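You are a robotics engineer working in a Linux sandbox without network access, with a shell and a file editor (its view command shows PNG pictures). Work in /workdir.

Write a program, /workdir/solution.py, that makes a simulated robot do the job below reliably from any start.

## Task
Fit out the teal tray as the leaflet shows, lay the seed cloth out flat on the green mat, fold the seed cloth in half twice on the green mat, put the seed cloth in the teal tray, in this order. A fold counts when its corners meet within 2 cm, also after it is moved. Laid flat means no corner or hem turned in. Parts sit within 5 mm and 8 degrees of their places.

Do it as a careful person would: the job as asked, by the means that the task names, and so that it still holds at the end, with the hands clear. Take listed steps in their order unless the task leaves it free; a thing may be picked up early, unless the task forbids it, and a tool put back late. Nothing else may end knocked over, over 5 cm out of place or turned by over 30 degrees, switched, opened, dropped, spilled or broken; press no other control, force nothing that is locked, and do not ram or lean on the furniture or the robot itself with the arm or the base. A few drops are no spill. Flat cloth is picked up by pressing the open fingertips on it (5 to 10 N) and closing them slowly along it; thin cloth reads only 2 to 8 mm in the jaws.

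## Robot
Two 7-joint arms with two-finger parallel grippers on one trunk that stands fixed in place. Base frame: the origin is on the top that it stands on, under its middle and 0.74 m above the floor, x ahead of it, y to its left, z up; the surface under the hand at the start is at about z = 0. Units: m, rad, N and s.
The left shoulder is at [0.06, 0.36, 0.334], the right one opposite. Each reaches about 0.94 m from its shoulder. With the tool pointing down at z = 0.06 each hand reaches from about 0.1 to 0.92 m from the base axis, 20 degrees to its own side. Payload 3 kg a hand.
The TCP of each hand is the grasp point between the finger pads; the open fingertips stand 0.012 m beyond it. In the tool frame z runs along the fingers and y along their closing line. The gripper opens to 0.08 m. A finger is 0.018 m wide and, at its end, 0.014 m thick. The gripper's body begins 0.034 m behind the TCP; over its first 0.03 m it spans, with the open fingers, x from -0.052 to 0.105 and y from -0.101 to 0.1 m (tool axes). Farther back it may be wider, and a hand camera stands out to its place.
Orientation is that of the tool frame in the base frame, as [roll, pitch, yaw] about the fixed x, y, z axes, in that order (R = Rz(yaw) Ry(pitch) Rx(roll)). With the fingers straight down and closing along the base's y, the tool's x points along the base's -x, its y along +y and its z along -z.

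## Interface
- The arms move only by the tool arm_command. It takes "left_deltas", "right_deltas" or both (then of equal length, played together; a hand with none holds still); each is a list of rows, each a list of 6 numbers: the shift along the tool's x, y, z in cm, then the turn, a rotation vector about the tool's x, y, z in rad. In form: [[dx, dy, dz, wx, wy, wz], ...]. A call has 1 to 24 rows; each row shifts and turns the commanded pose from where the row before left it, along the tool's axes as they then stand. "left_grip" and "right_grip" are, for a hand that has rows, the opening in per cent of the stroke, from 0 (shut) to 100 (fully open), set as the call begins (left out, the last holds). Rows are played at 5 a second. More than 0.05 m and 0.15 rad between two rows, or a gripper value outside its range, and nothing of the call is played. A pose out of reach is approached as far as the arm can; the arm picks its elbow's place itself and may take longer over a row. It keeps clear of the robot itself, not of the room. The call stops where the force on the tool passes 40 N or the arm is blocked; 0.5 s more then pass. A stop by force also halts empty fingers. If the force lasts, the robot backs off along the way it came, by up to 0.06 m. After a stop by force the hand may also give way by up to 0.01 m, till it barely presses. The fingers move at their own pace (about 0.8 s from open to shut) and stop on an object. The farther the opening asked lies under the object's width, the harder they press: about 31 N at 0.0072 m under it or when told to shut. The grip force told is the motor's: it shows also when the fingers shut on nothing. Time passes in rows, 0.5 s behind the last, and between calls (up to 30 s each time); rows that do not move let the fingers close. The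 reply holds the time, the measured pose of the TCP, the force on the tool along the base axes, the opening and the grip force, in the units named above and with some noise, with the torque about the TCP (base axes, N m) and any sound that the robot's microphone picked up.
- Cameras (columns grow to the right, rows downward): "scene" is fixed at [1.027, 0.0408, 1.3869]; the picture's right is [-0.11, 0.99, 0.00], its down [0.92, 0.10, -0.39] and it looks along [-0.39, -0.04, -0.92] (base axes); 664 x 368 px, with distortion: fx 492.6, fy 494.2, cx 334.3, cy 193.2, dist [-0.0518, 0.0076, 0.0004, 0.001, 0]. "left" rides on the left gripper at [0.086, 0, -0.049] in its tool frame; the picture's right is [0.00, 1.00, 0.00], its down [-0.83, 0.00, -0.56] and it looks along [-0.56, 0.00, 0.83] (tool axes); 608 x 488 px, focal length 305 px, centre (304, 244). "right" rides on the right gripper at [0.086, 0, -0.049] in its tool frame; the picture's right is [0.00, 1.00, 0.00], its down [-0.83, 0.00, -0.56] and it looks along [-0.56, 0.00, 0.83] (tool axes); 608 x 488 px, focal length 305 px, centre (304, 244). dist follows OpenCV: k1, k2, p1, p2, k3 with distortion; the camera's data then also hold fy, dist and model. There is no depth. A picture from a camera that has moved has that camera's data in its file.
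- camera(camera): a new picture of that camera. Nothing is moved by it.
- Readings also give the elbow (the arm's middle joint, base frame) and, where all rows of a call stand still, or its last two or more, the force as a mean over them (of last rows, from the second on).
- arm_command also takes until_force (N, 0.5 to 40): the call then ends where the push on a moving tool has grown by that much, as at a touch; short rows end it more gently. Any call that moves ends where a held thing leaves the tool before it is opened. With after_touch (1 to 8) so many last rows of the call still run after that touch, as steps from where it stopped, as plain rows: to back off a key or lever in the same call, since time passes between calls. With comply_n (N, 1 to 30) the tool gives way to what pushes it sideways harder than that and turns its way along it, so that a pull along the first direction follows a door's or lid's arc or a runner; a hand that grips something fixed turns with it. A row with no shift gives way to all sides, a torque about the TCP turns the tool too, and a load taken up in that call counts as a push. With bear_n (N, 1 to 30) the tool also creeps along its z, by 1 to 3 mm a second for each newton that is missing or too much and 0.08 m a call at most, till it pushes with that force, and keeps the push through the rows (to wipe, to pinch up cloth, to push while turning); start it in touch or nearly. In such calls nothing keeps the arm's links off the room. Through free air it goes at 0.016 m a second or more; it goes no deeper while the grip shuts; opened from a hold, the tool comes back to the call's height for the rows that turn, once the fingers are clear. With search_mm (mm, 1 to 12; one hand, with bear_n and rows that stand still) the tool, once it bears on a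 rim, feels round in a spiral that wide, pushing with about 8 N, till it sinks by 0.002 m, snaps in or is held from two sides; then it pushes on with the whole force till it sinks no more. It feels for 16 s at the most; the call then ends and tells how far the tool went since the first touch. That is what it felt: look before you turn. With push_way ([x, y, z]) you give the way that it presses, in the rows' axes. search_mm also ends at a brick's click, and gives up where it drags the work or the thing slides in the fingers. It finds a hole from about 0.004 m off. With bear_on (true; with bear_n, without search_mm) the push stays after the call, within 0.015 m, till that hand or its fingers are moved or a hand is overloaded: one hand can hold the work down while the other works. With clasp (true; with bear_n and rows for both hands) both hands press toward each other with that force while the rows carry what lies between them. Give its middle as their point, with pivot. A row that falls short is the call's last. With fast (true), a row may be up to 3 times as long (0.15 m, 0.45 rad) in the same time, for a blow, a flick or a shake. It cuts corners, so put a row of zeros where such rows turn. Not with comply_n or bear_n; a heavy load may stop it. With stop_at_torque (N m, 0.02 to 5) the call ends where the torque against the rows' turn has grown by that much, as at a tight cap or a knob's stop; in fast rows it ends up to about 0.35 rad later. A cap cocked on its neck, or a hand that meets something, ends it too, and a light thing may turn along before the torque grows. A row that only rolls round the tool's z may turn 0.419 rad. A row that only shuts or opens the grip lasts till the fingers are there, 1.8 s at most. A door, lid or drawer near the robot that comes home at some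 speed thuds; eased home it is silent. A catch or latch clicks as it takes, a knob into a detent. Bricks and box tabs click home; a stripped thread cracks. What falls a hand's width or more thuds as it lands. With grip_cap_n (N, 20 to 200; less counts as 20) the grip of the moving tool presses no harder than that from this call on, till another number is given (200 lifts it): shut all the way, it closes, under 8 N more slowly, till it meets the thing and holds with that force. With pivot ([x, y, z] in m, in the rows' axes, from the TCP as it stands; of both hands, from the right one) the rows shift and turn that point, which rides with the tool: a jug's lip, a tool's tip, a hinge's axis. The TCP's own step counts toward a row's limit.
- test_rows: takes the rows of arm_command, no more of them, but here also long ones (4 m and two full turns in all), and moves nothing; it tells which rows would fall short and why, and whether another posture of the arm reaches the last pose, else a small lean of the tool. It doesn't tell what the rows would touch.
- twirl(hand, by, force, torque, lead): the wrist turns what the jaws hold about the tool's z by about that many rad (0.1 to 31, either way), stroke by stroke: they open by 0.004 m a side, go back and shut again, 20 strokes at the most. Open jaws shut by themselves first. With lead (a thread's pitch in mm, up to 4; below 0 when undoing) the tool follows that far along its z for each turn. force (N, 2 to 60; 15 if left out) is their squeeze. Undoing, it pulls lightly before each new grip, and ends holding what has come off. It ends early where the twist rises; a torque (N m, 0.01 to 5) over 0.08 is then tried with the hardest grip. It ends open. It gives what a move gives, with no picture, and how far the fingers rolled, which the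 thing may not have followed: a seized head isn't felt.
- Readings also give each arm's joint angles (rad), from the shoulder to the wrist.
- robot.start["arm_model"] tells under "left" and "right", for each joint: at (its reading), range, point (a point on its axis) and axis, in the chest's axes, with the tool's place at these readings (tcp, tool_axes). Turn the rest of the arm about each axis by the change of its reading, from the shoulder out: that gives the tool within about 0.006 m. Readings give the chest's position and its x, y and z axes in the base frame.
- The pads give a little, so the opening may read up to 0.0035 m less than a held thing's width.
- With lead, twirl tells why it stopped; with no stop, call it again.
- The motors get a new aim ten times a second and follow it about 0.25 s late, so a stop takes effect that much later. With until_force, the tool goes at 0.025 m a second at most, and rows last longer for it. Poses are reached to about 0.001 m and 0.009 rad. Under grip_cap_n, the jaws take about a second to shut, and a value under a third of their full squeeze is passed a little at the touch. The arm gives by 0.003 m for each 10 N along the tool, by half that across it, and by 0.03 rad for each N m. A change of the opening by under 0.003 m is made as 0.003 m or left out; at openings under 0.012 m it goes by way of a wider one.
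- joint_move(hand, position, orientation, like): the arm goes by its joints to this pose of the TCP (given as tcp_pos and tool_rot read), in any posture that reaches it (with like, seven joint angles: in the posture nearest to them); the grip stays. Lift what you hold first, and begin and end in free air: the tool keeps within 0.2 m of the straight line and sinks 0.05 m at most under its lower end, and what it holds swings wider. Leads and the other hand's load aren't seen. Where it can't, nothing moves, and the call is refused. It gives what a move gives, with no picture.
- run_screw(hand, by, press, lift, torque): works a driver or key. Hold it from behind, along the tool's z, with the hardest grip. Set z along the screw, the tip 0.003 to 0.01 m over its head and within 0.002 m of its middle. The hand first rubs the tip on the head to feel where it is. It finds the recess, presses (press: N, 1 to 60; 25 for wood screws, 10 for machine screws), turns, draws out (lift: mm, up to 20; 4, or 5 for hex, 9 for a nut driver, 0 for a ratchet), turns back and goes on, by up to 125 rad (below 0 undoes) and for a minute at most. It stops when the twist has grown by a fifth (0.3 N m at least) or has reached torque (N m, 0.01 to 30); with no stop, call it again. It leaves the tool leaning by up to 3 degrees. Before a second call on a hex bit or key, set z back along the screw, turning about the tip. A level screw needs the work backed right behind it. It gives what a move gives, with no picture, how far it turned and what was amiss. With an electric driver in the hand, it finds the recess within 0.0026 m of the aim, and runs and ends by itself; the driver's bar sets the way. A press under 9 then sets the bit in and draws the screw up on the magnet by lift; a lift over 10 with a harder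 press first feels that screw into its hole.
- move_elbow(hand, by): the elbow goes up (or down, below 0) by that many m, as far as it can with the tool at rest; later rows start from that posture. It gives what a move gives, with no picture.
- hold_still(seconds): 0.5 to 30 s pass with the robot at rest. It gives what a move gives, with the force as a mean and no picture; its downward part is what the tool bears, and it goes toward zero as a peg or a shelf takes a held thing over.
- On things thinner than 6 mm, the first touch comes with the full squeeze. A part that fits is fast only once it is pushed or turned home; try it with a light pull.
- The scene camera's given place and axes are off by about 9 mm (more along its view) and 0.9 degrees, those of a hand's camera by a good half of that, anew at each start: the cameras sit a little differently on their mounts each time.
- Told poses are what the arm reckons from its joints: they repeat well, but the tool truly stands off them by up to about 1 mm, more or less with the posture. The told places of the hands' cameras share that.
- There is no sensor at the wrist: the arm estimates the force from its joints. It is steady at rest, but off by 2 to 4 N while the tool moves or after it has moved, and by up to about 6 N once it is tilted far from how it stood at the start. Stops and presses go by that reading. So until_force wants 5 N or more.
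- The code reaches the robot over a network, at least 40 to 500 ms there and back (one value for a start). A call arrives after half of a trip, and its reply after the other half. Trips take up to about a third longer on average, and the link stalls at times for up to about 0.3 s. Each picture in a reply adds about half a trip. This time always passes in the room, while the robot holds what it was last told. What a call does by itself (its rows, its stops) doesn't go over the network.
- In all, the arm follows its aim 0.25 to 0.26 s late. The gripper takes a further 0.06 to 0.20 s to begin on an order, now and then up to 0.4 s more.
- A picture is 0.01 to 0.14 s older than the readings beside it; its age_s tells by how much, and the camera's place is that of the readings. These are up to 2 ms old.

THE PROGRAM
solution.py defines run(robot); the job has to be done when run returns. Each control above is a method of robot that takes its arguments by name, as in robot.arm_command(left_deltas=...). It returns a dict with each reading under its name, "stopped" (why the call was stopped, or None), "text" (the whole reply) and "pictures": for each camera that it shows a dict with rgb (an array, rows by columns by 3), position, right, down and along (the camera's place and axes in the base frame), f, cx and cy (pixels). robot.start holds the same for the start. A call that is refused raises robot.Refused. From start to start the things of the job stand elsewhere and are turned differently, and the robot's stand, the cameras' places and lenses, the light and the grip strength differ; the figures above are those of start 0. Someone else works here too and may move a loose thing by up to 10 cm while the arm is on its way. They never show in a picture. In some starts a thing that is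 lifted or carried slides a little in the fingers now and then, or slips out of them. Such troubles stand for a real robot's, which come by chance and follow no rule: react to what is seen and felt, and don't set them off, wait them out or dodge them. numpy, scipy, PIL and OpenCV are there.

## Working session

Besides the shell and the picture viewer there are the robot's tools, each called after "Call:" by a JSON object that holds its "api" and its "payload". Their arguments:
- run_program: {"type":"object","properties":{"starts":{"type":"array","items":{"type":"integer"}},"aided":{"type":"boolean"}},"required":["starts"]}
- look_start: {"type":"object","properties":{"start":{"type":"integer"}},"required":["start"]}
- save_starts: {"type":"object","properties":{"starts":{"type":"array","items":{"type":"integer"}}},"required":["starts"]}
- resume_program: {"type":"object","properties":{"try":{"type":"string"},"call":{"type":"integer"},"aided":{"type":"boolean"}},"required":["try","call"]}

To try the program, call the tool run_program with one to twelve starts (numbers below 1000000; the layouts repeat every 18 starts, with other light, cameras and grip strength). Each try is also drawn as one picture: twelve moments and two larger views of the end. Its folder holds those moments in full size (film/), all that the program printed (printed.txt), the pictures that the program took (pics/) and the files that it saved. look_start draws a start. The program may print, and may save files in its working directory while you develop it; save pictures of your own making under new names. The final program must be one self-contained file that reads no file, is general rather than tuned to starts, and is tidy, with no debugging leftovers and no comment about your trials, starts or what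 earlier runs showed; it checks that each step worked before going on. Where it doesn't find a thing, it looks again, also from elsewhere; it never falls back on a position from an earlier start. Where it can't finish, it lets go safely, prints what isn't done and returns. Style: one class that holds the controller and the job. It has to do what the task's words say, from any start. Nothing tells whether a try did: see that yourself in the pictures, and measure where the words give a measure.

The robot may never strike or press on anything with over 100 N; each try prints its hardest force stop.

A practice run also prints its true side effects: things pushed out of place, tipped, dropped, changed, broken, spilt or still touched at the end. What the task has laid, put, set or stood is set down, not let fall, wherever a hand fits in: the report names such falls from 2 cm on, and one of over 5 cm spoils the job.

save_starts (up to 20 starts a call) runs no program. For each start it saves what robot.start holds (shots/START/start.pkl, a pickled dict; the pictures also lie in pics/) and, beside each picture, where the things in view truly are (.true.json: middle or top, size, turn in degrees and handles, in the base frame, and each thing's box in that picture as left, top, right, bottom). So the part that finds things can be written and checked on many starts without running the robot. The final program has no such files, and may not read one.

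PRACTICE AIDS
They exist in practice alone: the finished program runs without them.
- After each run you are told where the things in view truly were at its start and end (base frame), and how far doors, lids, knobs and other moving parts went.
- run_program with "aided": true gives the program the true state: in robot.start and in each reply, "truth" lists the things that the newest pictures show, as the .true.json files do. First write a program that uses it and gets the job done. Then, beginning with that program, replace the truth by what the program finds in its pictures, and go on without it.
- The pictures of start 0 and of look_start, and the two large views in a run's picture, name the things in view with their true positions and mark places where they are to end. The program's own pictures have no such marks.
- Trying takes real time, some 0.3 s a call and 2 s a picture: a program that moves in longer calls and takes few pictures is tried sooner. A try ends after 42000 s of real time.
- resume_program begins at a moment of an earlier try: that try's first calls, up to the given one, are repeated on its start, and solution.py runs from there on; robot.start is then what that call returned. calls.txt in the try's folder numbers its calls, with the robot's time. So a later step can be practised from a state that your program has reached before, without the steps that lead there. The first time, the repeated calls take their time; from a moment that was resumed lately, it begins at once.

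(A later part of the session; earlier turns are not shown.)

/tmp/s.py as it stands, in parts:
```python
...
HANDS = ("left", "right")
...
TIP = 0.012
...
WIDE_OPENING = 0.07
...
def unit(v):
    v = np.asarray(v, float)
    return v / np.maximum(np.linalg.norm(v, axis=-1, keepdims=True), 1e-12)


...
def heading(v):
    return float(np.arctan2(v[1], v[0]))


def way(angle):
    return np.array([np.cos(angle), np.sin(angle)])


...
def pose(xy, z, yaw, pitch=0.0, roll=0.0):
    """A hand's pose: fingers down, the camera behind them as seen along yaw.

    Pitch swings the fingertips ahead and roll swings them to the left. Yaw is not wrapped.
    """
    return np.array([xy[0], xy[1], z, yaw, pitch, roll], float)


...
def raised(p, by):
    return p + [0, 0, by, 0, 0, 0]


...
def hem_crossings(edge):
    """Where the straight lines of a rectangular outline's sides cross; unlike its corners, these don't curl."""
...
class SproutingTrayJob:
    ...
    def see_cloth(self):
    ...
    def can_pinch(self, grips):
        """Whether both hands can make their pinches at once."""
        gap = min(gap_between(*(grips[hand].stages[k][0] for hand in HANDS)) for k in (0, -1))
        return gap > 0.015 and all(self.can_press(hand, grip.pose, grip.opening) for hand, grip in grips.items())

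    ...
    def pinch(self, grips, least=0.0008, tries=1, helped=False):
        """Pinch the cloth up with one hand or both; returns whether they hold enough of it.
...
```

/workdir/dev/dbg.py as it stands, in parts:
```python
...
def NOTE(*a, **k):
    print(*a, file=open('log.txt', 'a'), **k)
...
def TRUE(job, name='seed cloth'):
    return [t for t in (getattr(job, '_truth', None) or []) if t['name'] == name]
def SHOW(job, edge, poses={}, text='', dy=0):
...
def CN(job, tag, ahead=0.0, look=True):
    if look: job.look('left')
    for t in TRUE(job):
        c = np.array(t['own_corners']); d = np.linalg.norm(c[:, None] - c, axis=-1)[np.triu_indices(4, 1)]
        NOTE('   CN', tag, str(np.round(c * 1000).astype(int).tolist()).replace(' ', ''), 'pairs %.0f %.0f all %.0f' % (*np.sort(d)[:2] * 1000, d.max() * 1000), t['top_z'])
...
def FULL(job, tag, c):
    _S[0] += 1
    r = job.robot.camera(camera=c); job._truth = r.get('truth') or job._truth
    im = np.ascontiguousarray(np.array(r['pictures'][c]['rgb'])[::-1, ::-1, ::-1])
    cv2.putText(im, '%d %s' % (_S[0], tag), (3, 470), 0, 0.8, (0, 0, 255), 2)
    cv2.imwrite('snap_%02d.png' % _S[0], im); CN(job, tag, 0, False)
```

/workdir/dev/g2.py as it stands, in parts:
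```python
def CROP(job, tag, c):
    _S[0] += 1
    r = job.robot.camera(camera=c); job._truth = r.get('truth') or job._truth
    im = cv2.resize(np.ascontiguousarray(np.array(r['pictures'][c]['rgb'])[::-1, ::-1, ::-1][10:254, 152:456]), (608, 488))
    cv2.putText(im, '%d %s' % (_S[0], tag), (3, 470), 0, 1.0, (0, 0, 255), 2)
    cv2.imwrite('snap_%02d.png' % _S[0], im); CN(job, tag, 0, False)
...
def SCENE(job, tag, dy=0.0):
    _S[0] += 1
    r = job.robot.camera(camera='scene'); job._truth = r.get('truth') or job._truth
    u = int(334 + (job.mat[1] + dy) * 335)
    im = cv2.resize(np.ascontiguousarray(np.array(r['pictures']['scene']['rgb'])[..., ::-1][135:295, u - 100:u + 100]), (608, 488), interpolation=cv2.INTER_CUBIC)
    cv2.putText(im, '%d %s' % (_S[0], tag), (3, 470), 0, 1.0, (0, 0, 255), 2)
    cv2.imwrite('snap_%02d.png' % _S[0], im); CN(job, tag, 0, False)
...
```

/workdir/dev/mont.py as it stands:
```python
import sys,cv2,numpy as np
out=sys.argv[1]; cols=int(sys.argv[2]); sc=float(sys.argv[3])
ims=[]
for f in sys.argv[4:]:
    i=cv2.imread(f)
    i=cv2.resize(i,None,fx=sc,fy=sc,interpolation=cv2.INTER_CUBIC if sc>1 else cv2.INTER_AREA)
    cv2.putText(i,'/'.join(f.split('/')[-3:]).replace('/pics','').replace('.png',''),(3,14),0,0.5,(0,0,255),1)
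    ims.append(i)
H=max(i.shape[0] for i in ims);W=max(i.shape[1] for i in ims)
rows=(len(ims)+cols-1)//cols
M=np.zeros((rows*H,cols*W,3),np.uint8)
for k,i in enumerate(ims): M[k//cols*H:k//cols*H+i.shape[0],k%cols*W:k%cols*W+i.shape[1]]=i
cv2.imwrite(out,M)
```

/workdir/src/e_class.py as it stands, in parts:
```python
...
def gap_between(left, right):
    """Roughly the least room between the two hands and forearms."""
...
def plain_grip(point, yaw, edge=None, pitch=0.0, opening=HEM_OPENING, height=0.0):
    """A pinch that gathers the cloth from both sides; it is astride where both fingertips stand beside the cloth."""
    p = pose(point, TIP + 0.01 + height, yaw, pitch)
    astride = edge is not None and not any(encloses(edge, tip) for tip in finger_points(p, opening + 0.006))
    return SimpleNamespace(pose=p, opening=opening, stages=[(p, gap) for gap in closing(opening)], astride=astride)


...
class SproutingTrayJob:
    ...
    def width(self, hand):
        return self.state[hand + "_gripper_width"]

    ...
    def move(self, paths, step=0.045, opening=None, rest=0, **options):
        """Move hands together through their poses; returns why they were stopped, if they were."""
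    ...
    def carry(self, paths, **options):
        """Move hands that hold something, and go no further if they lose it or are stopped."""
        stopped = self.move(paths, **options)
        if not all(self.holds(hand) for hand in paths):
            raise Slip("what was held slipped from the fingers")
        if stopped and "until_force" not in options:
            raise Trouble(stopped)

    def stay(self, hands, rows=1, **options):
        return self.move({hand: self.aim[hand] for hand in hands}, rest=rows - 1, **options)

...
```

```bash
cd /workdir && cat dev/g2.py dev/mk.sh dev/build.sh dev/see.sh && ls dev
```

```text
def CROP(job, tag, c):
    _S[0] += 1
    r = job.robot.camera(camera=c); job._truth = r.get('truth') or job._truth
    im = cv2.resize(np.ascontiguousarray(np.array(r['pictures'][c]['rgb'])[::-1, ::-1, ::-1][10:254, 152:456]), (608, 488))
    cv2.putText(im, '%d %s' % (_S[0], tag), (3, 470), 0, 1.0, (0, 0, 255), 2)
    cv2.imwrite('snap_%02d.png' % _S[0], im); CN(job, tag, 0, False)
def SIDEV(job, tag):
    _S[0] += 1
    r = job.robot.camera(camera='right'); job._truth = r.get('truth') or job._truth
    im = cv2.resize(np.ascontiguousarray(np.array(r['pictures']['right']['rgb'])[::-1, ::-1, ::-1][60:420, 80:528]), (608, 488))
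    cv2.putText(im, '%d %s' % (_S[0], tag), (3, 470), 0, 1.0, (0, 0, 255), 2)
    cv2.imwrite('snap_%02d.png' % _S[0], im); CN(job, tag, 0, False)
def SCENE(job, tag, dy=0.0):
    _S[0] += 1
    r = job.robot.camera(camera='scene'); job._truth = r.get('truth') or job._truth
    u = int(334 + (job.mat[1] + dy) * 335)
    im = cv2.resize(np.ascontiguousarray(np.array(r['pictures']['scene']['rgb'])[..., ::-1][135:295, u - 100:u + 100]), (608, 488), interpolation=cv2.INTER_CUBIC)
    cv2.putText(im, '%d %s' % (_S[0], tag), (3, 470), 0, 1.0, (0, 0, 255), 2)
    cv2.imwrite('snap_%02d.png' % _S[0], im); CN(job, tag, 0, False)
def zlay(job, edge=None, snaps=True, HEM_DEPTH=0.02, ZR=0.018):
    shot = (lambda t, c='right': FULL(job, t, c)) if snaps else (lambda t, c=0: CN(job, t))
    edge = job.see_cloth() if edge is None else edge
    CN(job, 'HALF', 0, False)
    near = hem_of(hem_crossings(edge), np.pi / 2); m = job.mat[:2]
    span = near.length - 0.036; t = near.facing
    grips = {h: hem_grip(near.middle + SIDE[h] * span / 2 * left_of(way(t)), -way(t), t - SIDE[h] * np.pi / 2, P, 0.0016, HEM_DEPTH) for h, P in zip(HANDS, (0.33, 0.15))}
    NOTE('can', job.can_pinch(grips), gap_between(*(g.pose for g in grips.values())), span)
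    job.pinch(grips)
    if snaps: CROP(job, 'grip %.1f' % (1000 * job.width('right')), 'right'); CROP(job, 'grip %.1f' % (1000 * job.width('left')), 'left')
    def both(point, z, yaw=0.0, lean=0.0, pitch=0.33):
        return {h: leaning(point + SIDE[h] * span / 2 * left_of(way(yaw)), z, yaw - SIDE[h] * np.pi / 2, lean) + [0, 0, 0, 0, pitch, 0] for h in HANDS}
    def through(*stops): return {h: [both(*s)[h] for s in stops] for h in HANDS}
    job.carry(through((near.middle - 0.09 * way(t), 0.15, t, 0, 0.36), (m + [0.02, 0.03], 0.32, t, 0, 0.38)), step=0.02)
    job.carry(through(*((m + [0.02 + 0.1 * k, 0.03 * (1 - k)], 0.32, (1 - k) * t, 0, 0.38) for k in np.linspace(0, 1, 9)[1:])), step=0.02, rest=2); shot('turned')
    job.carry(through((m + [0.25, 0], 0.31, 0, 0.3), (m + [0.25, 0], 0.22, 0, 0.3)), step=0.02, rest=2)
    job.carry(through((m + [0.2, 0], 0.15, 0, 0.2), (m + [0.1, 0], 0.12), (m + [-0.11, 0], 0.11)), step=0.02, rest=1); shot('drawn'); shot('drawn', 'left')
    c = np.array(TRUE(job)[0]['own_corners']); far = c[np.argsort(c[:, 0])[2:]].mean(0)
    def over(back, z): return (far[:2] + [-back, near.length / 2], TIP + z)
    flap = 0.157 - HEM_DEPTH
    job.carry(through(*[over(0.157 + (flap - 0.004) * np.cos(a), 0.85 * flap * np.sin(a) + 0.005) for a in np.radians((90, 112, 135))]), step=0.02, rest=1); shot('over')
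    job.carry(through(*[over(HEM_DEPTH + s, z) for s, z in ((0.017, 0.04), (-0.002, ZR))]), step=0.012, rest=1); shot('laid')
    for o in (0.02, 0.044): job.move(through(over(HEM_DEPTH - o / 2, ZR)), opening=o, rest=1)
    job.move({h: raised(job.aim[h], 0.06) for h in HANDS}, rest=1); shot('FOLDED')
#!/bin/bash
# mk.sh state.pkl 'statement'
cd /workdir; (cat dev/g2.py; printf '\ndef run(robot):\n    job = RESUME(robot)\n    try:\n        %s\n    except Trouble as e:\n        NOTE("TROUBLE", e)\n' "$2") > dev/a1.py; dev/build.sh a1 $1
#!/bin/bash
# build.sh runner [show.pkl]
cd /workdir; cat src/*.py dev/dbg.py > solution.py
if [ -n "$2" ]; then python3 - "$2" >> solution.py <<'P'
import sys,pickle,base64
d=pickle.load(open(sys.argv[1],'rb')); d.pop('edge',None)
print('_STATE = %r'%base64.b64encode(pickle.dumps(d)))
P
fi
cat dev/$1.py >> solution.py; python3 -m py_compile solution.py; date
#!/bin/bash
cd /workdir; date; d=$(ls -d runs/* | tail -1); echo $d; grep -v -E '^   (corners|shape|unwind|box)|^show' $d/log.txt | sed 's/, /,/g' | cut -c1-150; python3 dev/mont.py v/a.png ${1:-3} ${2:-0.55} $d/snap_*.png
a1.py
a1_run.py
a2.py
base.py
build.sh
cal006.pkl
callof.py
dbg.py
ed.py
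flap.py
fold2.py
g2.py
last.sh
mk.sh
mont.py
old
r_all.py
r_cloth.py
r_cloth2.py
r_flat.py
r_parts.py
r_pinch.py
see.sh
st.py
stow.py
sum.sh
t_cal.py
t_cl.py
t_edge.py
t_f1.py
t_f2.py
t_f3.py
t_find.py
t_force.py
t_g.py
t_gap.py
t_hand.py
t_label.py
t_off.py
t_pair.py
t_parts.py
t_pass.py
t_pk.py
t_pk2.py
t_pk3.py
t_shear.py
t_shear2.py
t_size.py
tools.py
```

```bash
cd /workdir && cat src/a_head.py src/e_class.py src/h_job.py
```

```text
"""Fit out the sprouting tray, lay the seed cloth flat, fold it twice and put it in the tray."""
from contextlib import suppress
from itertools import combinations, product
from types import SimpleNamespace

import cv2
import numpy as np
from scipy.optimize import least_squares
from scipy.spatial.transform import Rotation

HANDS = ("left", "right")
SIDE = {"left": 1.0, "right": -1.0}
OTHER = {"left": "right", "right": "left"}
UP = np.array([0.0, 0.0, 1.0])

# The hand, in its tool frame (m).
TIP = 0.012
STROKE = 0.08
CAMERA_MOUNT = np.array([0.086, 0.0, -0.049])
FLIP = np.diag([-1.0, 1.0, -1.0])
HAND_BOXES = (((-0.034, -0.101, -0.12), (0.034, 0.101, -0.034)),
              ((-0.052, -0.025, -0.12), (0.105, 0.025, -0.034)))
# From the shoulder to the wrist: any nearer, and the elbow swings back to the wall.
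REACH = (0.35, 0.79)
SAFE_HEIGHT = 0.17
# Nearer to its shoulder than this, an arm is too stiff to press gently on the table.
STIFF_RANGE = 0.425

# The things of the job (m).
CLOTH = 0.313
TRAY = np.array([0.229, 0.229, 0.031])
TRAY_FLOOR = 0.004
SLOTS = (0.078, 0.026, -0.026, -0.078)
POCKET = np.array([-0.1218, 0.0])
POCKET_FLOOR = 0.012
POCKET_THROAT = 0.0295
BOARD = np.array([0.3, 0.2, 0.008])
RIBS = (-0.04, 0.1)
HOLDER = np.array([-0.1395, 0.03])
LATH = np.array([0.218, 0.024, 0.012])
PLATE = np.array([0.002, 0.056, 0.032])
STAKE = np.array([0.002, 0.014, 0.05])
PLATE_HEIGHT = STAKE[2] + PLATE[2] / 2

# A pinch across a hem: how far inside it the inner fingertip stands, and the opening (m).
HEM_DEPTH = 0.034
HEM_OPENING = 0.044
# The opening with which the folded cloth is taken, and what four layers read at least in the jaws.
WIDE_OPENING = 0.07
FOUR_LAYERS = 0.0033
# How far inside a hem the shut fingers stand as they begin to smooth it out.
SWEEP_DEPTH = 0.085

STEPS = ("fit out the tray", "lay the cloth flat", "fold the cloth twice", "put the cloth in the tray")
# How often a thing is tried: failures in a row, rounds of looking for laths, passes and
# sweeps in laying the cloth flat, and fresh starts with the cloth.
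GIVE_UP = 4
ROUNDS = 16
PASSES = 24
SWEEPS = 6
FRESH_STARTS = 5

# The mat's colour as log(G/R), log(G/B); every picture is balanced to it.
MAT_CHROMA = np.array([0.27, 0.16])


# ---------------------------------------------------------------- geometry

def unit(v):
    v = np.asarray(v, float)
    return v / np.maximum(np.linalg.norm(v, axis=-1, keepdims=True), 1e-12)


def wrap(angle, period=2 * np.pi):
    return (angle + period / 2) % period - period / 2


def ramp(values, low, high):
    return np.clip((values - low) / (high - low), 0, 1)


def heading(v):
    return float(np.arctan2(v[1], v[0]))


def way(angle):
    return np.array([np.cos(angle), np.sin(angle)])


def cross(a, b):
    return a[..., 0] * b[..., 1] - a[..., 1] * b[..., 0]


def at(xy, z):
    xy = np.asarray(xy, float)[..., :2]
    return np.concatenate([xy, np.broadcast_to(z, xy.shape[:-1])[..., None]], -1)


def turned(yaw, pitch=0.0, roll=0.0):
    return Rotation.from_euler("xyz", [roll, pitch, yaw]).as_matrix()


def pose(xy, z, yaw, pitch=0.0, roll=0.0):
    """A hand's pose: fingers down, the camera behind them as seen along yaw.

    Pitch swings the fingertips ahead and roll swings them to the left. Yaw is not wrapped.
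    """
    return np.array([xy[0], xy[1], z, yaw, pitch, roll], float)


def leaning(xy, z, yaw, lean):
    """A pose whose fingertips are swung away from the robot, whatever its yaw."""
    return pose(xy, z, yaw, lean * np.cos(yaw), -lean * np.sin(yaw))


def tool_axes(p):
    return Rotation.from_euler("yxz", [-p[4], p[5], p[3]]).as_matrix() @ FLIP


def raised(p, by):
    return p + [0, 0, by, 0, 0, 0]


def shifted(p, by):
    return p + [by[0], by[1], 0, 0, 0, 0]


def left_of(v):
    return np.array([-v[1], v[0]])


def beside(place, offset, z):
    """The upright place at an offset in a thing's own level axes."""
    return pose(place[:2] + turned(place[3])[:2, :2] @ offset, z, place[3])


def bringing(held, goal):
    """The hand's pose that has a thing at a goal, given the thing's place in the hand's upright axes."""
    p = pose(goal, goal[2], goal[3] - held[3], held[4] - goal[4], goal[5])
    p[:3] -= tool_axes(p) @ FLIP @ held[:3]
    return p


def camera_pose(xy, z, yaw, pitch=0.0, roll=0.0):
    """The pose that puts a hand's camera at a point."""
    p = pose(xy, z, yaw, pitch, roll)
    p[:3] -= tool_axes(p) @ CAMERA_MOUNT
    return p


def outline(corners, spacing, inset=0.0):
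    """Points along a level polygon (anticlockwise), with their tangents and outward normals."""
    points, tangents = [], []
    for a, b in zip(corners, np.roll(corners, -1, 0)):
        length = np.linalg.norm(b - a)
        steps = np.linspace(inset, length - inset, spacing)[:, None]
        points.append(a + steps * unit(b - a))
        tangents.append(np.tile(unit(b - a), (spacing, 1)))
    tangents = np.vstack(tangents)
    return np.vstack(points), tangents, np.cross(tangents, UP)


def rectangle(centre, yaw, length, width, z=0.0):
    signs = np.array([[-1, -1], [1, -1], [1, 1], [-1, 1]])
    return at(np.asarray(centre)[:2] + (signs * [length / 2, width / 2]) @ turned(yaw)[:2, :2].T, z)


# ---------------------------------------------------------------- room for the hands

def hand_points(p):
    """Points on the hand's body and camera at a pose."""
    local = [np.array(list(product(*(np.linspace(a, b, n) for a, b, n in zip(low, high, counts)))))
             for (low, high), counts in zip(HAND_BOXES, ((3, 9, 3), (7, 3, 3)))]
    return p[:3] + np.vstack(local) @ tool_axes(p).T


def finger_points(p, opening):
    """Points on the ends of the two fingers at a pose."""
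    spans = [sign * (opening / 2 + thick) for sign in (-1, 1) for thick in (0.0, 0.007, 0.014)]
    return p[:3] + np.array(list(product((-0.009, 0.0, 0.009), spans, (TIP,)))) @ tool_axes(p).T


def beyond_box(points, place, size):
    """Roughly how far points are beside an upright box."""
    return (np.abs((points[:, :2] - place[:2]) @ turned(place[3])[:2, :2]) - np.array(size[:2]) / 2).max(1)


def shoulder(hand):
    return np.array([0.06, 0.36 * SIDE[hand]])


def arm_of(hand, p):
    """From the shoulder to the wrist, as seen from above."""
    return p[:2] - 0.3 * tool_axes(p)[:2, 2] - shoulder(hand)


def in_reach(hand, p, margin=0.3):
    """Whether the wrist gets to a pose, and the last joint is in range there."""
    arm = arm_of(hand, p)
    twist = SIDE[hand] * (p[3] - heading(arm))
    return REACH[0] < np.linalg.norm(arm) < REACH[1] and -3.64 + margin < twist < 2.07 - margin


def gap_between(left, right):
    """Roughly the least room between the two hands and forearms."""
    hands, arms = [], []
    for hand, p in zip(HANDS, (left, right)):
        hands.append(hand_points(p))
        wrist = p[:3] - 0.31 * tool_axes(p)[:, 2]
        back = shoulder(hand) - wrist[:2]
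        rise = np.interp(np.linalg.norm(back), (0.35, 0.6, 0.8), (1.3, 0.6, 0.15))
        forearm = [wrist + at(unit(back) * d, rise * max(d - 0.09, 0.0)) for d in np.linspace(0, 0.33, 12)]
        housing = wrist + at(0.088 * unit(back) + 0.055 * left_of(unit(back)), 0.0)
        arms.append(np.vstack([np.linspace(p[:3] - 0.13 * tool_axes(p)[:, 2], wrist, 7), forearm, housing]))

    def least(a, b):
        return np.linalg.norm(a[:, None] - b, axis=-1).min()

    return min(least(*hands) - 0.005, least(*arms) - 0.115,
               least(hands[0], arms[1]) - 0.06, least(hands[1], arms[0]) - 0.06)


def tilt(side, yaw, thickness, opening):
    """The roll that has the fingertip on one side so much higher than the other."""
    return np.sign(cross(way(yaw), side)) * thickness / (max(opening, 0.016) + 0.014)


def closing(opening):
    """The openings by which the jaws close slowly."""
    return [*np.linspace(opening, 0.0055, round(opening / 0.009) + 1), 0.0]


def hem_grip(hem, inward, yaw, pitch=0.0, thickness=0.0, depth=HEM_DEPTH):
    """A pinch across a hem: one fingertip stays on the cloth while the other scrapes the hem up to it."""
    opening = depth + HEM_OPENING - HEM_DEPTH
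    stages = [(pose(hem + (depth - gap / 2) * inward, TIP + 0.01, yaw, pitch, tilt(inward, yaw, thickness, gap)), gap)
              for gap in closing(opening)]
    return SimpleNamespace(pose=stages[0][0], opening=opening, stages=stages, astride=False)


def plain_grip(point, yaw, edge=None, pitch=0.0, opening=HEM_OPENING, height=0.0):
    """A pinch that gathers the cloth from both sides; it is astride where both fingertips stand beside the cloth."""
    p = pose(point, TIP + 0.01 + height, yaw, pitch)
    astride = edge is not None and not any(encloses(edge, tip) for tip in finger_points(p, opening + 0.006))
    return SimpleNamespace(pose=p, opening=opening, stages=[(p, gap) for gap in closing(opening)], astride=astride)


def stroke_to(hem, outward, yaw):
    """The poses of a stroke out over a hem, each with its opening.

    The inner fingertip stays where it is, and the outer one glides a layer higher.
    """
    return [(pose(hem + (opening / 2 - SWEEP_DEPTH) * outward, TIP + 0.003, yaw, 0.0, tilt(outward, yaw, 0.0026, opening)), opening)
            for opening in np.linspace(0.0, STROKE, 4)]


class Trouble(Exception):
    """A step of the job did not work."""


class Slip(Trouble):
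    """A hand lost what it held."""


class SproutingTrayJob:
    """The controller and the job."""

    def __init__(self, robot):
        self.robot = robot
        self.state = robot.start
        self.aim = {hand: np.zeros(6) for hand in HANDS}
        self.aim = {hand: self.measured(hand) for hand in HANDS}
        self.gains = {hand: np.ones(3, np.float32) for hand in HANDS}
        self.mounts = {hand: np.zeros(6) for hand in HANDS}
        self.mat = self.leaflet = self.tray = self.board = self.label = self.clearance = None
        self.laths = []
        self.misses = []
        self.done = 0

    # ------------------------------------------------------------ motion

    def measured(self, hand):
        axes = Rotation.from_euler("xyz", self.state[hand + "_tool_rot"]).as_matrix()
        pitch, roll, yaw = Rotation.from_matrix(axes @ FLIP).as_euler("yxz")
        p = self.state[hand + "_tcp_pos"]
        return pose(p, p[2], self.aim[hand][3] + wrap(yaw - self.aim[hand][3]), -pitch, roll)

    def width(self, hand):
        return self.state[hand + "_gripper_width"]

    def force(self, hand):
        return np.array(self.state.get(hand + "_mean force", self.state[hand + "_force"]))

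    def move(self, paths, step=0.045, opening=None, rest=0, **options):
        """Move hands together through their poses; returns why they were stopped, if they were."""
        paths = {hand: np.vstack([self.aim[hand], path]) for hand, path in paths.items()}
        poses = {hand: [path[0]] for hand, path in paths.items()}
        for leg in range(1, len(next(iter(paths.values())))):
            spans = [path[leg] - path[leg - 1] for path in paths.values()]
            count = max(max(np.linalg.norm(s[:3]) / step, np.hypot(s[3], np.hypot(s[4], s[5])) / 0.125) for s in spans)
            for hand, path in paths.items():
                poses[hand] += list(np.linspace(path[leg - 1], path[leg], max(1, int(np.ceil(count))) + 1)[1:])
        rows = {hand: [self.row(a, b) for a, b in zip(line, line[1:])] + [[0.0] * 6] * rest
                for hand, line in poses.items()}
        if opening is not None:
            options.update({hand + "_grip": float(np.clip(100 * opening / STROKE, 0, 100)) for hand in paths})
        for first in range(0, len(next(iter(rows.values()))), 24):
            self.state = self.robot.arm_command(**{hand + "_deltas": line[first:first + 24]
                                                   for hand, line in rows.items()}, **options)
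            for hand, line in poses.items():
                self.aim[hand] = line[min(first + 24, len(line) - 1)]
                reached = self.measured(hand)
                off = np.linalg.norm((reached - self.aim[hand])[:3])
                if self.state["stopped"] or "bear_n" in options or off > (0.002 if rest and not any(rows[hand][:first + 24][-1]) else 0.008):
                    self.aim[hand] = reached
            if self.state["stopped"]:
                break
        return self.state["stopped"]

    @staticmethod
    def row(start, end):
        axes = tool_axes(start)
        turn = Rotation.from_matrix(axes.T @ tool_axes(end)).as_rotvec()
        return [float(v) for v in (*(100 * (end - start)[:3] @ axes), *turn)]

    def holds(self, hand):
        return self.width(hand) > 0.0008

    def carry(self, paths, **options):
        """Move hands that hold something, and go no further if they lose it or are stopped."""
        stopped = self.move(paths, **options)
        if not all(self.holds(hand) for hand in paths):
            raise Slip("what was held slipped from the fingers")
        if stopped and "until_force" not in options:
            raise Trouble(stopped)

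    def stay(self, hands, rows=1, **options):
        return self.move({hand: self.aim[hand] for hand in hands}, rest=rows - 1, **options)

    def unwind(self):
        """Bring raised arms that have wound themselves round at the shoulder back to their plain posture."""
        for hand, p in self.aim.items():
            if abs(self.state[hand + "_joint angles"][2]) > 0.55 and p[2] > 0.16:
                out = SIDE[hand] * heading(arm_of(hand, p))
                try:
                    self.state = self.robot.joint_move(
                        hand=hand, position=p[:3].tolist(), like=[-out, 0.0, 0.0, 2.2, 0.0, 1.0, SIDE[hand] * p[3] - out],
                        orientation=Rotation.from_matrix(tool_axes(p)).as_euler("xyz").tolist())
                except self.robot.Refused:
                    continue

    def look(self, hand):
        return self.corrected(make_view(self.robot.camera(camera=hand)["pictures"][hand], hand, self.width(hand)))

    def corrected(self, view):
        view.rgb = np.where(view.rgb.min(-1, keepdims=True) > 250, view.rgb, view.rgb * self.gains[view.hand])
        return remounted(view, self.mounts[view.hand])

    def boxes(self, skip=None):
        """The rigid things on the table, as places and sizes of boxes that stand on it."""
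        boxes = [(lath, (*LATH[:2], lath_ends(lath)[:, 2].max() + LATH[2] / 2)) for lath in self.laths if lath is not skip]
        if self.board is not None:
            boxes += [(self.board, BOARD)] + [(beside(self.board, (x, 0.0), 0.0), (0.008, BOARD[1], 0.016)) for x in RIBS]
        if self.tray is not None:
            boxes += [(self.tray, (*TRAY[:2], TRAY_FLOOR)), (beside(self.tray, POCKET, 0.0), (0.014, 0.026, 0.034))]
            for sign in (-1, 1):
                boxes += [(beside(self.tray, (0.113 * sign, 0.0), 0.0), (0.004, *TRAY[1:])),
                          (beside(self.tray, (0.0, 0.113 * sign), 0.0), (TRAY[0], 0.004, TRAY[2]))]
        if self.label is not None and self.label is not skip:
            boxes.append((self.label, (0.01, PLATE[1], self.label[2] + PLATE[2] / 2)))
        return boxes

    def room_at(self, p, opening=None, skip=None):
        """The least room between a hand and the rigid things; its fingers count if an opening is given."""
        points = hand_points(p) if opening is None else np.vstack([hand_points(p), finger_points(p, opening)])
        rooms = [points[:, 1].min() - (self.mat[1] - 0.65)]
        if self.leaflet is not None:
            ahead = points[:, :2] @ self.leaflet.normal - self.leaflet.depth + 0.48 * points[:, 2]
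            aside = np.abs(points[:, 1] - self.mat[1]) - 0.28
            rooms.append(np.max([0.9 * ahead, aside, points[:, 2] - 0.27], 0).min())
        rooms += [np.maximum(beyond_box(points, place, size), points[:, 2] - size[2]).min() for place, size in self.boxes(skip)]
        return min(rooms)

    # ------------------------------------------------------------ finding the way about

    def survey(self):
        """Find the mat, and calibrate both cameras on its edges."""
        self.move({hand: camera_pose((0.44, 0.24 * SIDE[hand]), 0.40, 0.0, -0.3) for hand in HANDS}, opening=STROKE)
        views = [self.look(hand) for hand in HANDS]
        mat = locate_mat(views)
        if mat is None:
            raise Trouble("the green mat was not found")
        for ahead, aside, z, yaw in ((0.0, 0.26, 0.27, 1.57), (0.15, 0.2, 0.32, 2.6)):
            self.move({hand: camera_pose(mat[:2] + [ahead, aside * SIDE[hand]], z, -yaw * SIDE[hand], -0.1)
                       for hand in HANDS})
            views += [self.look(hand) for hand in HANDS]
        self.gains, self.mounts, self.mat, share = calibrate(views, mat)


    # ------------------------------------------------------------ the job

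    def handle_cloth(self):
        """Lay the cloth flat, fold it and put it in the tray; what comes out badly is begun afresh."""
        for remaining in reversed(range(FRESH_STARTS)):
            self.done, self.misses = 1, []
            edge = self.lay_flat()
            try:
                self.done = 2
                self.fold(edge)
                self.done = 3
                self.stow()
                self.done = 4
                return
            except Trouble as trouble:
                NOTE('TROUBLE', trouble)
                if not remaining:
                    raise
                self.unfold()

    def withdraw(self):
        """Set down on the mat whatever a hand still holds, and take both hands clear."""
        for hand in HANDS:
            if self.holds(hand) and self.state[hand + "_grasp_force"] > 5 and self.mat is not None:
                place = pose(self.mat[:2] + [0.02, 0.08 * SIDE[hand]], 0.016, self.aim[hand][3])
                if all(self.aim[hand][2] > 0.04 for hand in HANDS):
                    with suppress(Trouble):
                        self.travel(hand, raised(place, SAFE_HEIGHT))
                self.lower(hand, pose(self.aim[hand], place[2], *self.aim[hand][3:]), 0.1)
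                self.release(hand, min(self.width(hand) + 0.03, STROKE))
        self.rise(HANDS)
        self.stay(HANDS, 2, opening=STROKE)

    def work(self):
        try:
            self.survey()
            self.fit_laths()
            self.fit_label()
            self.rise(HANDS)
            NOTE('PARTS DONE')
            self.handle_cloth()
        except (Trouble, self.robot.Refused) as trouble:
            print(f"Stopped, because {trouble}. Not done: {'; '.join(STEPS[self.done:])}.")
        self.withdraw()


def run(robot):
    SproutingTrayJob(robot).work()
```

```bash
cd /workdir && cat dev/dbg.py dev/r_cloth.py dev/r_all.py dev/ed.py
```

```text
import pickle, time
_T0 = time.time()
_N = [0]
def LOG(tag, job, hands=HANDS):
    s = job.state
    print('%6.1f %-9s' % (s['time'], tag), *['%s %s F%s w%.1f g%.0f |' % (h[0], np.round(np.array(s[h + '_tcp_pos']) * 1000).astype(int), np.round(job.force(h)).astype(int), job.width(h) * 1000, s[h + '_grasp_force']) for h in hands], (s['stopped'] or '')[:110], 'rt%d' % (time.time() - _T0), file=open('log.txt', 'a'))
PASSES = 14; FRESH_STARTS = 1
def NOTE(*a, **k):
    print(*a, file=open('log.txt', 'a'), **k)
_move = SproutingTrayJob.move
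def move(self, paths, **k):
    goal = {h: np.atleast_2d(p)[-1].copy() for h, p in paths.items()}
    r = _move(self, paths, **k)
    for h in paths:
        if self.state[h + '_elbow'][0] < -0.035: NOTE('ELBOW', h, self.state[h + '_elbow'], np.round(goal[h], 2))
    if r and 'limit' in r: NOTE('FORCE', k, self.state['text'][:900].replace('\n', ' | '))
    for h in paths:
        off = np.linalg.norm((self.measured(h) - goal[h])[:3])
        if (r or off > 0.008) and 'until_force' not in k and 'bear_n' not in k:
            NOTE('%6.1f SHORT' % self.state['time'], h, np.round(goal[h], 3), 'off %.0f' % (off * 1000), np.round(self.state[h + '_joint angles'], 2), self.state[h + '_elbow'], (r or '')[:150], '||', ' '.join(l for l in self.state['text'].split('\n') if not l.startswith(('left_','right_','time','chest')))[:400])
    return r
SproutingTrayJob.move = move
_unw = SproutingTrayJob.unwind
def unwind(self):
    e = {h: np.array(self.state[h + '_joint angles']) for h in HANDS}
    _unw(self)
    for h in HANDS:
        if abs(e[h][2]) > 0.55: NOTE('   unwind', h, np.round(e[h], 2), np.round(self.state[h + '_joint angles'], 2), np.round(1000 * (self.measured(h) - self.aim[h])))
SproutingTrayJob.unwind = unwind
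_look = SproutingTrayJob.look
def look(self, hand):
    cam = self.robot.camera
    class R:
        def camera(_, camera):
            r = cam(camera=camera); self._truth = r.get('truth'); return r
    robot, self.robot = self.robot, R()
    try: v = _look(self, hand)
    finally: self.robot = robot
    self._views = getattr(self, '_views', [])[-3:] + [v]
    return v
SproutingTrayJob.look = look
def TRUE(job, name='seed cloth'):
    return [t for t in (getattr(job, '_truth', None) or []) if t['name'] == name]
def SHOW(job, edge, poses={}, text='', dy=0):
    _N[0] += 1
    lo = job.mat[:2] - [0.23, 0.25 - dy]
    grid = table_grid(lo, job.mat[:2] + [0.23, 0.25 + dy], 0.001)
    a, b = [sample(v.rgb, project(v, at(grid, 0.002))) for v in job._views[-2:]]
    im = np.clip(np.where(grid[..., 1:] > job.mat[1], a, b), 0, 255).astype(np.uint8)
    px = lambda p: (int(round((p[1] - lo[1]) * 1000)), int(round((p[0] - lo[0]) * 1000)))
    if edge is not None:
        for p in edge[::2]: cv2.circle(im, px(p), 0, (0, 0, 255), -1)
        for t in cloth_tips(edge):
            cv2.putText(im, '%d %.1f' % (t.angle, t.corner), px(t.point), 0, 0.4, (0, 0, 160), 1)
        text += ' area %.2f' % (area_of(edge) / CLOTH ** 2)
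        sh = shape_of(edge); NOTE('   shape', np.round(sh.lengths * 1000), np.round(sh.angles), np.round([1000 * d for d, _ in sh.dents]))
    for h, p in poses.items():
        d = tool_axes(p)[:2, 1] * 0.022
        cv2.line(im, px(p[:2] - d), px(p[:2] + d), (255, 0, 0) if h == 'left' else (255, 0, 255), 2)
        cv2.line(im, px(p[:2]), px(p[:2] + tool_axes(p)[:2, 0] * 0.05), (255, 0, 0) if h == 'left' else (255, 0, 255), 1)
    tr = TRUE(job)
    for t in tr:
        for k, c in enumerate(t['own_corners']): cv2.circle(im, px(c), 4, (255, 120, 0), 2)
        text += ' open %.2f' % t['lies_open']
        c = np.array(t['own_corners'])
        NOTE('   corners', np.round(c * 1000).astype(int).tolist(), 'sides', np.round(np.linalg.norm(c - np.roll(c, 1, 0), axis=1) * 1000), t['lies_open'], t['top_z'])
    cv2.putText(im, '%d %s' % (_N[0], text), (3, 452), 0, 0.7, (255, 255, 0), 2)
    cv2.imwrite('show_%02d.png' % _N[0], im[..., ::-1])
    pickle.dump(dict(edge=edge, truth=tr, mat=job.mat, leaflet=job.leaflet, gains=job.gains, mounts=job.mounts, tray=job.tray, board=job.board, laths=job.laths, label=job.label, poses=poses, aim=job.aim), open('show_%02d.pkl' % _N[0], 'wb'))
    NOTE('show', _N[0], text)
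def RESUME(robot):
    import base64
    d = pickle.loads(base64.b64decode(_STATE))
    job = SproutingTrayJob.__new__(SproutingTrayJob)
    st = robot.hold_still(seconds=0.5)
    job.__init__(SimpleNamespace(start=st)); job.robot = robot
    for k in ('mat', 'leaflet', 'gains', 'mounts', 'tray', 'aim', 'board', 'laths', 'label'):
        if k in d: setattr(job, k, d[k])
    job.aim = {h: job.measured(h) for h in HANDS}
    job._truth = d['truth']
    if job.tray is not None and len(job.tray) == 3: job.tray = pose(job.tray, 0.0155, job.tray[2])
    return job
_S = [0]
def SNAP(job, tag, cams=HANDS):
    _S[0] += 1
    ims = []
    for c in cams:
        r = job.robot.camera(camera=c)
        if r.get('truth'): job._truth = r['truth']
        im = np.array(r['pictures'][c]['rgb'])
        im = im[130:450, 104:504] if c != 'scene' else cv2.resize(im, (577, 320))
        ims.append(im)
    im = np.ascontiguousarray(np.hstack(ims)[..., ::-1])
    cv2.putText(im, '%d %s' % (_S[0], tag), (3, 310), 0, 0.6, (0, 0, 255), 2)
    cv2.imwrite('snap_%02d.png' % _S[0], im)
    for t in TRUE(job): NOTE('   snap', _S[0], tag, np.round(np.array(t['own_corners']) * 1000).astype(int).tolist(), t['lies_open'], t['top_z'])
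def CORNERS(job):
    return np.array(TRUE(job)[0]['own_corners'])[:, :2]
def TRUE_TRAY(job):
    for st in (job._truth or []), (job.robot.start.get('truth') or []):
        for t in st:
            if t['name'] == 'teal tray' and 'centre' in t:
                yaw = np.radians(t['yaw'] - 90); job.tray = pose(np.array(t['centre'][:2]) + 0.007 * way(yaw), 0.0155, yaw); return
def TRAYERR(job):
    tt = [t for t in TRUE(job, 'teal tray') if 'top' in t]
    NOTE('   tray', np.round(job.tray[:2] * 1000, 1), '%.1f' % np.degrees(job.tray[3]), *[(t['top'], t['yaw']) for t in tt])
def PARTS(job):
    NOTE('%6.1f round' % job.state['time'], 'board', None if job.board is None else np.round(job.board[:4], 3), 'rt%d' % (time.time() - _T0))
    if job.tray is not None: TRAYERR(job)
    for l in job.laths: NOTE('     lath', np.round(l[:3] * 1000), np.round(np.degrees(l[3:])), None if job.tray is None else slot_of(l, job.tray))
def CN(job, tag, ahead=0.0, look=True):
    if look: job.look('left')
    for t in TRUE(job):
        c = np.array(t['own_corners']); d = np.linalg.norm(c[:, None] - c, axis=-1)[np.triu_indices(4, 1)]
        NOTE('   CN', tag, str(np.round(c * 1000).astype(int).tolist()).replace(' ', ''), 'pairs %.0f %.0f all %.0f' % (*np.sort(d)[:2] * 1000, d.max() * 1000), t['top_z'])
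_C = [0]
def CORNERVIEW(job, hand, edge, z):
    _C[0] += 1
    c = four_corners(edge); corner = c[np.argmax(c @ way(-np.pi / 4))]
    t = hem_of(c, 0.0).facing; P = corner + 0.028 * way(t + 0.75 * np.pi)
    job.move({OTHER[hand]: job.rest_pose(OTHER[hand])})
    views = []
    for p in (pose(P, z + 0.07, t + (np.pi if hand == 'right' else -np.pi)), camera_pose(P, z + 0.14, t + (np.pi if hand == 'right' else -np.pi), -0.59), pose(P, z + 0.07, min(t, 0.1 if hand == 'left' else 1) + np.pi / 2)):
        job.move({hand: [pose(job.aim[hand], 0.2, *job.aim[hand][3:]), pose(p, 0.2, *p[3:]), p]}, rest=1)
        views.append(job.look(hand))
    job.move({hand: pose(job.aim[hand], 0.2, 0.0)})
    for v in views: v.rgb = v.rgb.astype(np.float16)
    pickle.dump(dict(views=[vars(v) for v in views], edge=edge, z=z, truth=TRUE(job), corner=corner, t=t), open('corner_%02d.pkl' % _C[0], 'wb'))
    cv2.imwrite('corner_%02d.png' % _C[0], np.clip(np.hstack([v.rgb[100:420, 124:484] for v in views]), 0, 255).astype(np.uint8)[..., ::-1])
def FULL(job, tag, c):
    _S[0] += 1
    r = job.robot.camera(camera=c); job._truth = r.get('truth') or job._truth
    im = np.ascontiguousarray(np.array(r['pictures'][c]['rgb'])[::-1, ::-1, ::-1])
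    cv2.putText(im, '%d %s' % (_S[0], tag), (3, 470), 0, 0.8, (0, 0, 255), 2)
    cv2.imwrite('snap_%02d.png' % _S[0], im); CN(job, tag, 0, False)


def _parts(self):
    self.look_round()
    self.label = None if self.board is None else beside(self.board, HOLDER, BOARD[2] + PLATE_HEIGHT)
SproutingTrayJob.fit_laths = _parts
SproutingTrayJob.fit_label = lambda self: None

def sub(f, a, b):
    s = open(f).read(); assert s.count(a) == 1, (f, a, s.count(a)); open(f, 'w').write(s.replace(a, b))
def between(f, a, b, new):
    s = open(f).read(); assert s.count(a) == 1, (f, a, s.count(a)); i = s.index(a); j = len(s) if b is None else s.index(b, i + 1)
    open(f, 'w').write(s[:i] + new + s[j:])
A, B, C, D, E, F, G = ['/workdir/src/' + n + '.py' for n in ('a_head', 'b_vision', 'c_parts_vision', 'd_cloth_vision', 'e_class', 'f_parts', 'g_cloth')]
DBG = '/workdir/dev/dbg.py'
H = '/workdir/src/h_job.py'
```

```bash
cd /workdir && cat >> dev/g2.py <<'E'
def ylay(job, edge=None, snaps=True, INSET=0.04, OPEN=0.044, TOP=0.325):
    shot = (lambda t: SCENE(job, t)) if snaps else (lambda t: CN(job, t))
    edge = job.see_cloth() if edge is None else edge
    CN(job, 'HALF', 0, False)
    c = hem_crossings(edge); m = job.mat[:2]
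    fr, rr, rl, fl = (c[np.argmax(c @ way(a * np.pi / 4))] for a in (-1, -3, 3, 1))
    s = unit(rl - rr + fl - fr); t = heading(s) - np.pi / 2; n = way(t)
    right = plain_grip(fr + 0.02 * way(t + 0.75 * np.pi), t + 0.75 * np.pi, edge, pitch=0.35, opening=WIDE_OPENING, height=0.002)
    left = plain_grip(rr + INSET * s + 0.011 * n, t - 0.3, pitch=0.33, opening=OPEN)
    grips = {'left': left, 'right': right}
    NOTE('can', job.can_pinch(grips), gap_between(left.pose, right.pose), right.astride, t)
    if not job.pinch(grips, tries=2): NOTE('MISSED'); return
    if snaps: CROP(job, 'grip %.1f' % (1000 * job.width('right')), 'right'); CROP(job, 'grip %.1f' % (1000 * job.width('left')), 'left')
    base = {h: job.aim[h].copy() for h in HANDS}
    gath = (OPEN - 0.005) / 2
    slack = INSET + gath - 0.022
    def both(y, z, slope=0.0, extra=0.0):
        # y: shift along the cloth; slope: direction in which the cloth leaves the hands (0 = +s, pi/2 = down, pi = -s)
        r = pose(base['right'][:2] + y * s, z, *base['right'][3:])
        l = pose(base['left'][:2] + (y - (INSET - 0.014) + slack * np.cos(slope) + extra) * s, z - slack * np.sin(slope), *base['left'][3:])
        return {'left': l, 'right': r}
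    def through(*stops): return {h: [both(*q)[h] for q in stops] for h in HANDS}
    job.carry(through((0.01, 0.08, 0.8), (0.04, 0.2, 1.3), (0.02, TOP, np.pi / 2)), step=0.02, rest=2); shot('up')
    job.carry(through((0.09, 0.27, 1.7), (0.19, 0.17, 1.9), (0.275, 0.12, 2.1)), step=0.02, rest=1); shot('drawn'); FULL(job, 'drawn', 'left')
    k = np.array(TRUE(job)[0]['own_corners']); far = k[np.argsort(k[:, 2])[:2]].mean(0)[:2]
    d = far - fr; NOTE('far', np.round(1000 * np.array([d @ n, d @ s])))
    y0 = d @ s
    for h in HANDS: base[h][:2] += (d @ n) * n
    flap = 0.157 - 0.02
    job.carry(through(*[(y0 + 0.143 + flap * np.cos(a), 0.9 * flap * np.sin(a) + TIP + 0.005, np.pi - a) for a in np.radians((90, 112, 135))]), step=0.02, rest=1); shot('over')
    job.carry(through((y0 + 0.017, 0.052, 0.4), (y0, 0.024, 0.0)), step=0.012, rest=1); shot('laid')
    job.stay(HANDS, 1, opening=0.03); job.stay(HANDS, 1, opening=0.06)
    job.move({h: raised(job.aim[h], 0.06) for h in HANDS}, rest=1)
    edge = job.see_cloth(); CN(job, 'FOLDED', 0, False); SHOW(job, edge, {}, 'done'); SCENE(job, 'end')
E
dev/mk.sh runs/077_start14/show_10.pkl 'ylay(job)'
```

```text
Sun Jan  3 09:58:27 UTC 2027
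```

Call:
{"api": "resume_program", "payload": {"try": "077_start14", "call": 159, "aided": true}}

```text
start 14: the program ran to its end; ended at 337 s after 45 calls; force stops 0; side effects: none; picture: runs/084_start14/film.png
truly, at the start (base frame, m): teal tray middle [0.507, 0.321, 0.016], turned 87.0 degrees; bamboo lath middle [0.511, -0.497, 0.011], turned 165.0 degrees; bamboo lath middle [0.546, -0.349, 0.022], turned 88.0 degrees; bamboo lath middle [0.548, -0.295, 0.022], turned 88.0 degrees; bamboo lath middle [0.549, -0.241, 0.022], turned 88.0 degrees; seed cloth middle [0.446, 0.018, 0.025], its own corners [[0.547, 0.01, 0.008], [0.459, 0.01, 0.001], [0.386, 0.028, 0.001], [0.476, -0.001, 0.039]], 16% lying open; green mat top [0.51, 0.005, 0.0], turned 90.0 degrees; teal tray top [0.514, 0.321, 0.016], turned 87.0 degrees; parts board middle [0.517, -0.321, 0.014], turned 88.0 degrees; leaflet middle [0.194, -0.019, 0.133], turned 93.0 degrees
truly, at the end (base frame, m): teal tray middle [0.507, 0.321, 0.016], turned 87.0 degrees; bamboo lath middle [0.511, -0.497, 0.011], turned 165.0 degrees; bamboo lath middle [0.546, -0.349, 0.022], turned 88.0 degrees; bamboo lath middle [0.548, -0.295, 0.022], turned 88.0 degrees; bamboo lath middle [0.549, -0.241, 0.022], turned 88.0 degrees; white seed label middle [0.379, -0.286, 0.049], turned 88.0 degrees; seed cloth middle [0.54, 0.02, 0.01], its own corners [[0.582, -0.054, 0.012], [0.592, -0.041, 0.005], [0.606, -0.09, 0.006], [0.583, 0.022, 0.001]], 28% lying open; green mat top [0.51, 0.005, 0.0], turned 90.0 degrees; teal tray top [0.514, 0.321, 0.016], turned 87.0 degrees; parts board middle [0.517, -0.321, 0.014], turned 88.0 degrees; leaflet middle [0.194, -0.019,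 0.133], turned 93.0 degrees
```

```bash
cd /workdir && dev/see.sh 3 0.6
```

```text
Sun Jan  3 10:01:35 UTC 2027
runs/084_start14
   CN HALF [[613,-153,2],[615,-148,1],[613,168,1],[614,164,2]] pairs 4 5 all 321 0.009
can False 0.042704596488961605 True 0.001655675244876642
 284.1 lowered   r [ 601 -140   16] F[1 0 1] w70.0 g0 |  rt9
 303.3 pressed   l [ 471 -114   16] F[-1  0  5] w43.7 g0 | r [ 601 -140   16] F[2 0 2] w2.5 g33 |  rt57
 310.9 pinch     l [ 468 -112   17] F[0 3 7] w2.2 g33 | r [ 601 -140   16] F[2 0 2] w2.5 g34 |  rt82
 311.9 lifted    l [ 468 -112   28] F[ 0 -1  1] w2.2 g33 | r [ 601 -140   30] F[1 0 0] w2.5 g32 |  rt86
   CN grip 2.5 [[613,-152,21],[611,-150,19],[591,149,1],[594,143,2]] pairs 3 7 all 302 0.049
   CN grip 2.2 [[613,-152,21],[611,-150,19],[591,149,1],[594,143,2]] pairs 3 7 all 302 0.049
   CN up [[613,-131,315],[610,-130,314],[602,-135,13],[644,-82,59]] pairs 3 82 all 302 0.331
   CN drawn [[612,123,110],[609,124,109],[609,-101,6],[591,11,1]] pairs 3 114 all 247 0.124
   CN drawn [[612,122,110],[609,124,109],[609,-101,6],[591,11,1]] pairs 4 114 all 247 0.124
far [-15. 109.]
   CN over [[598,3,95],[595,4,94],[612,-88,7],[585,22,1]] pairs 3 95 all 128 0.109
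   CN laid [[598,-43,15],[596,-42,12],[614,-88,5],[583,22,1]] pairs 4 49 all 114 0.045
   CN FOLDED [[582,-54,12],[592,-41,5],[606,-90,6],[583,22,1]] pairs 18 44 all 114 0.037
   CN end [[582,-54,12],[592,-41,5],[606,-90,6],[583,22,1]] pairs 18 44 all 114 0.037
```

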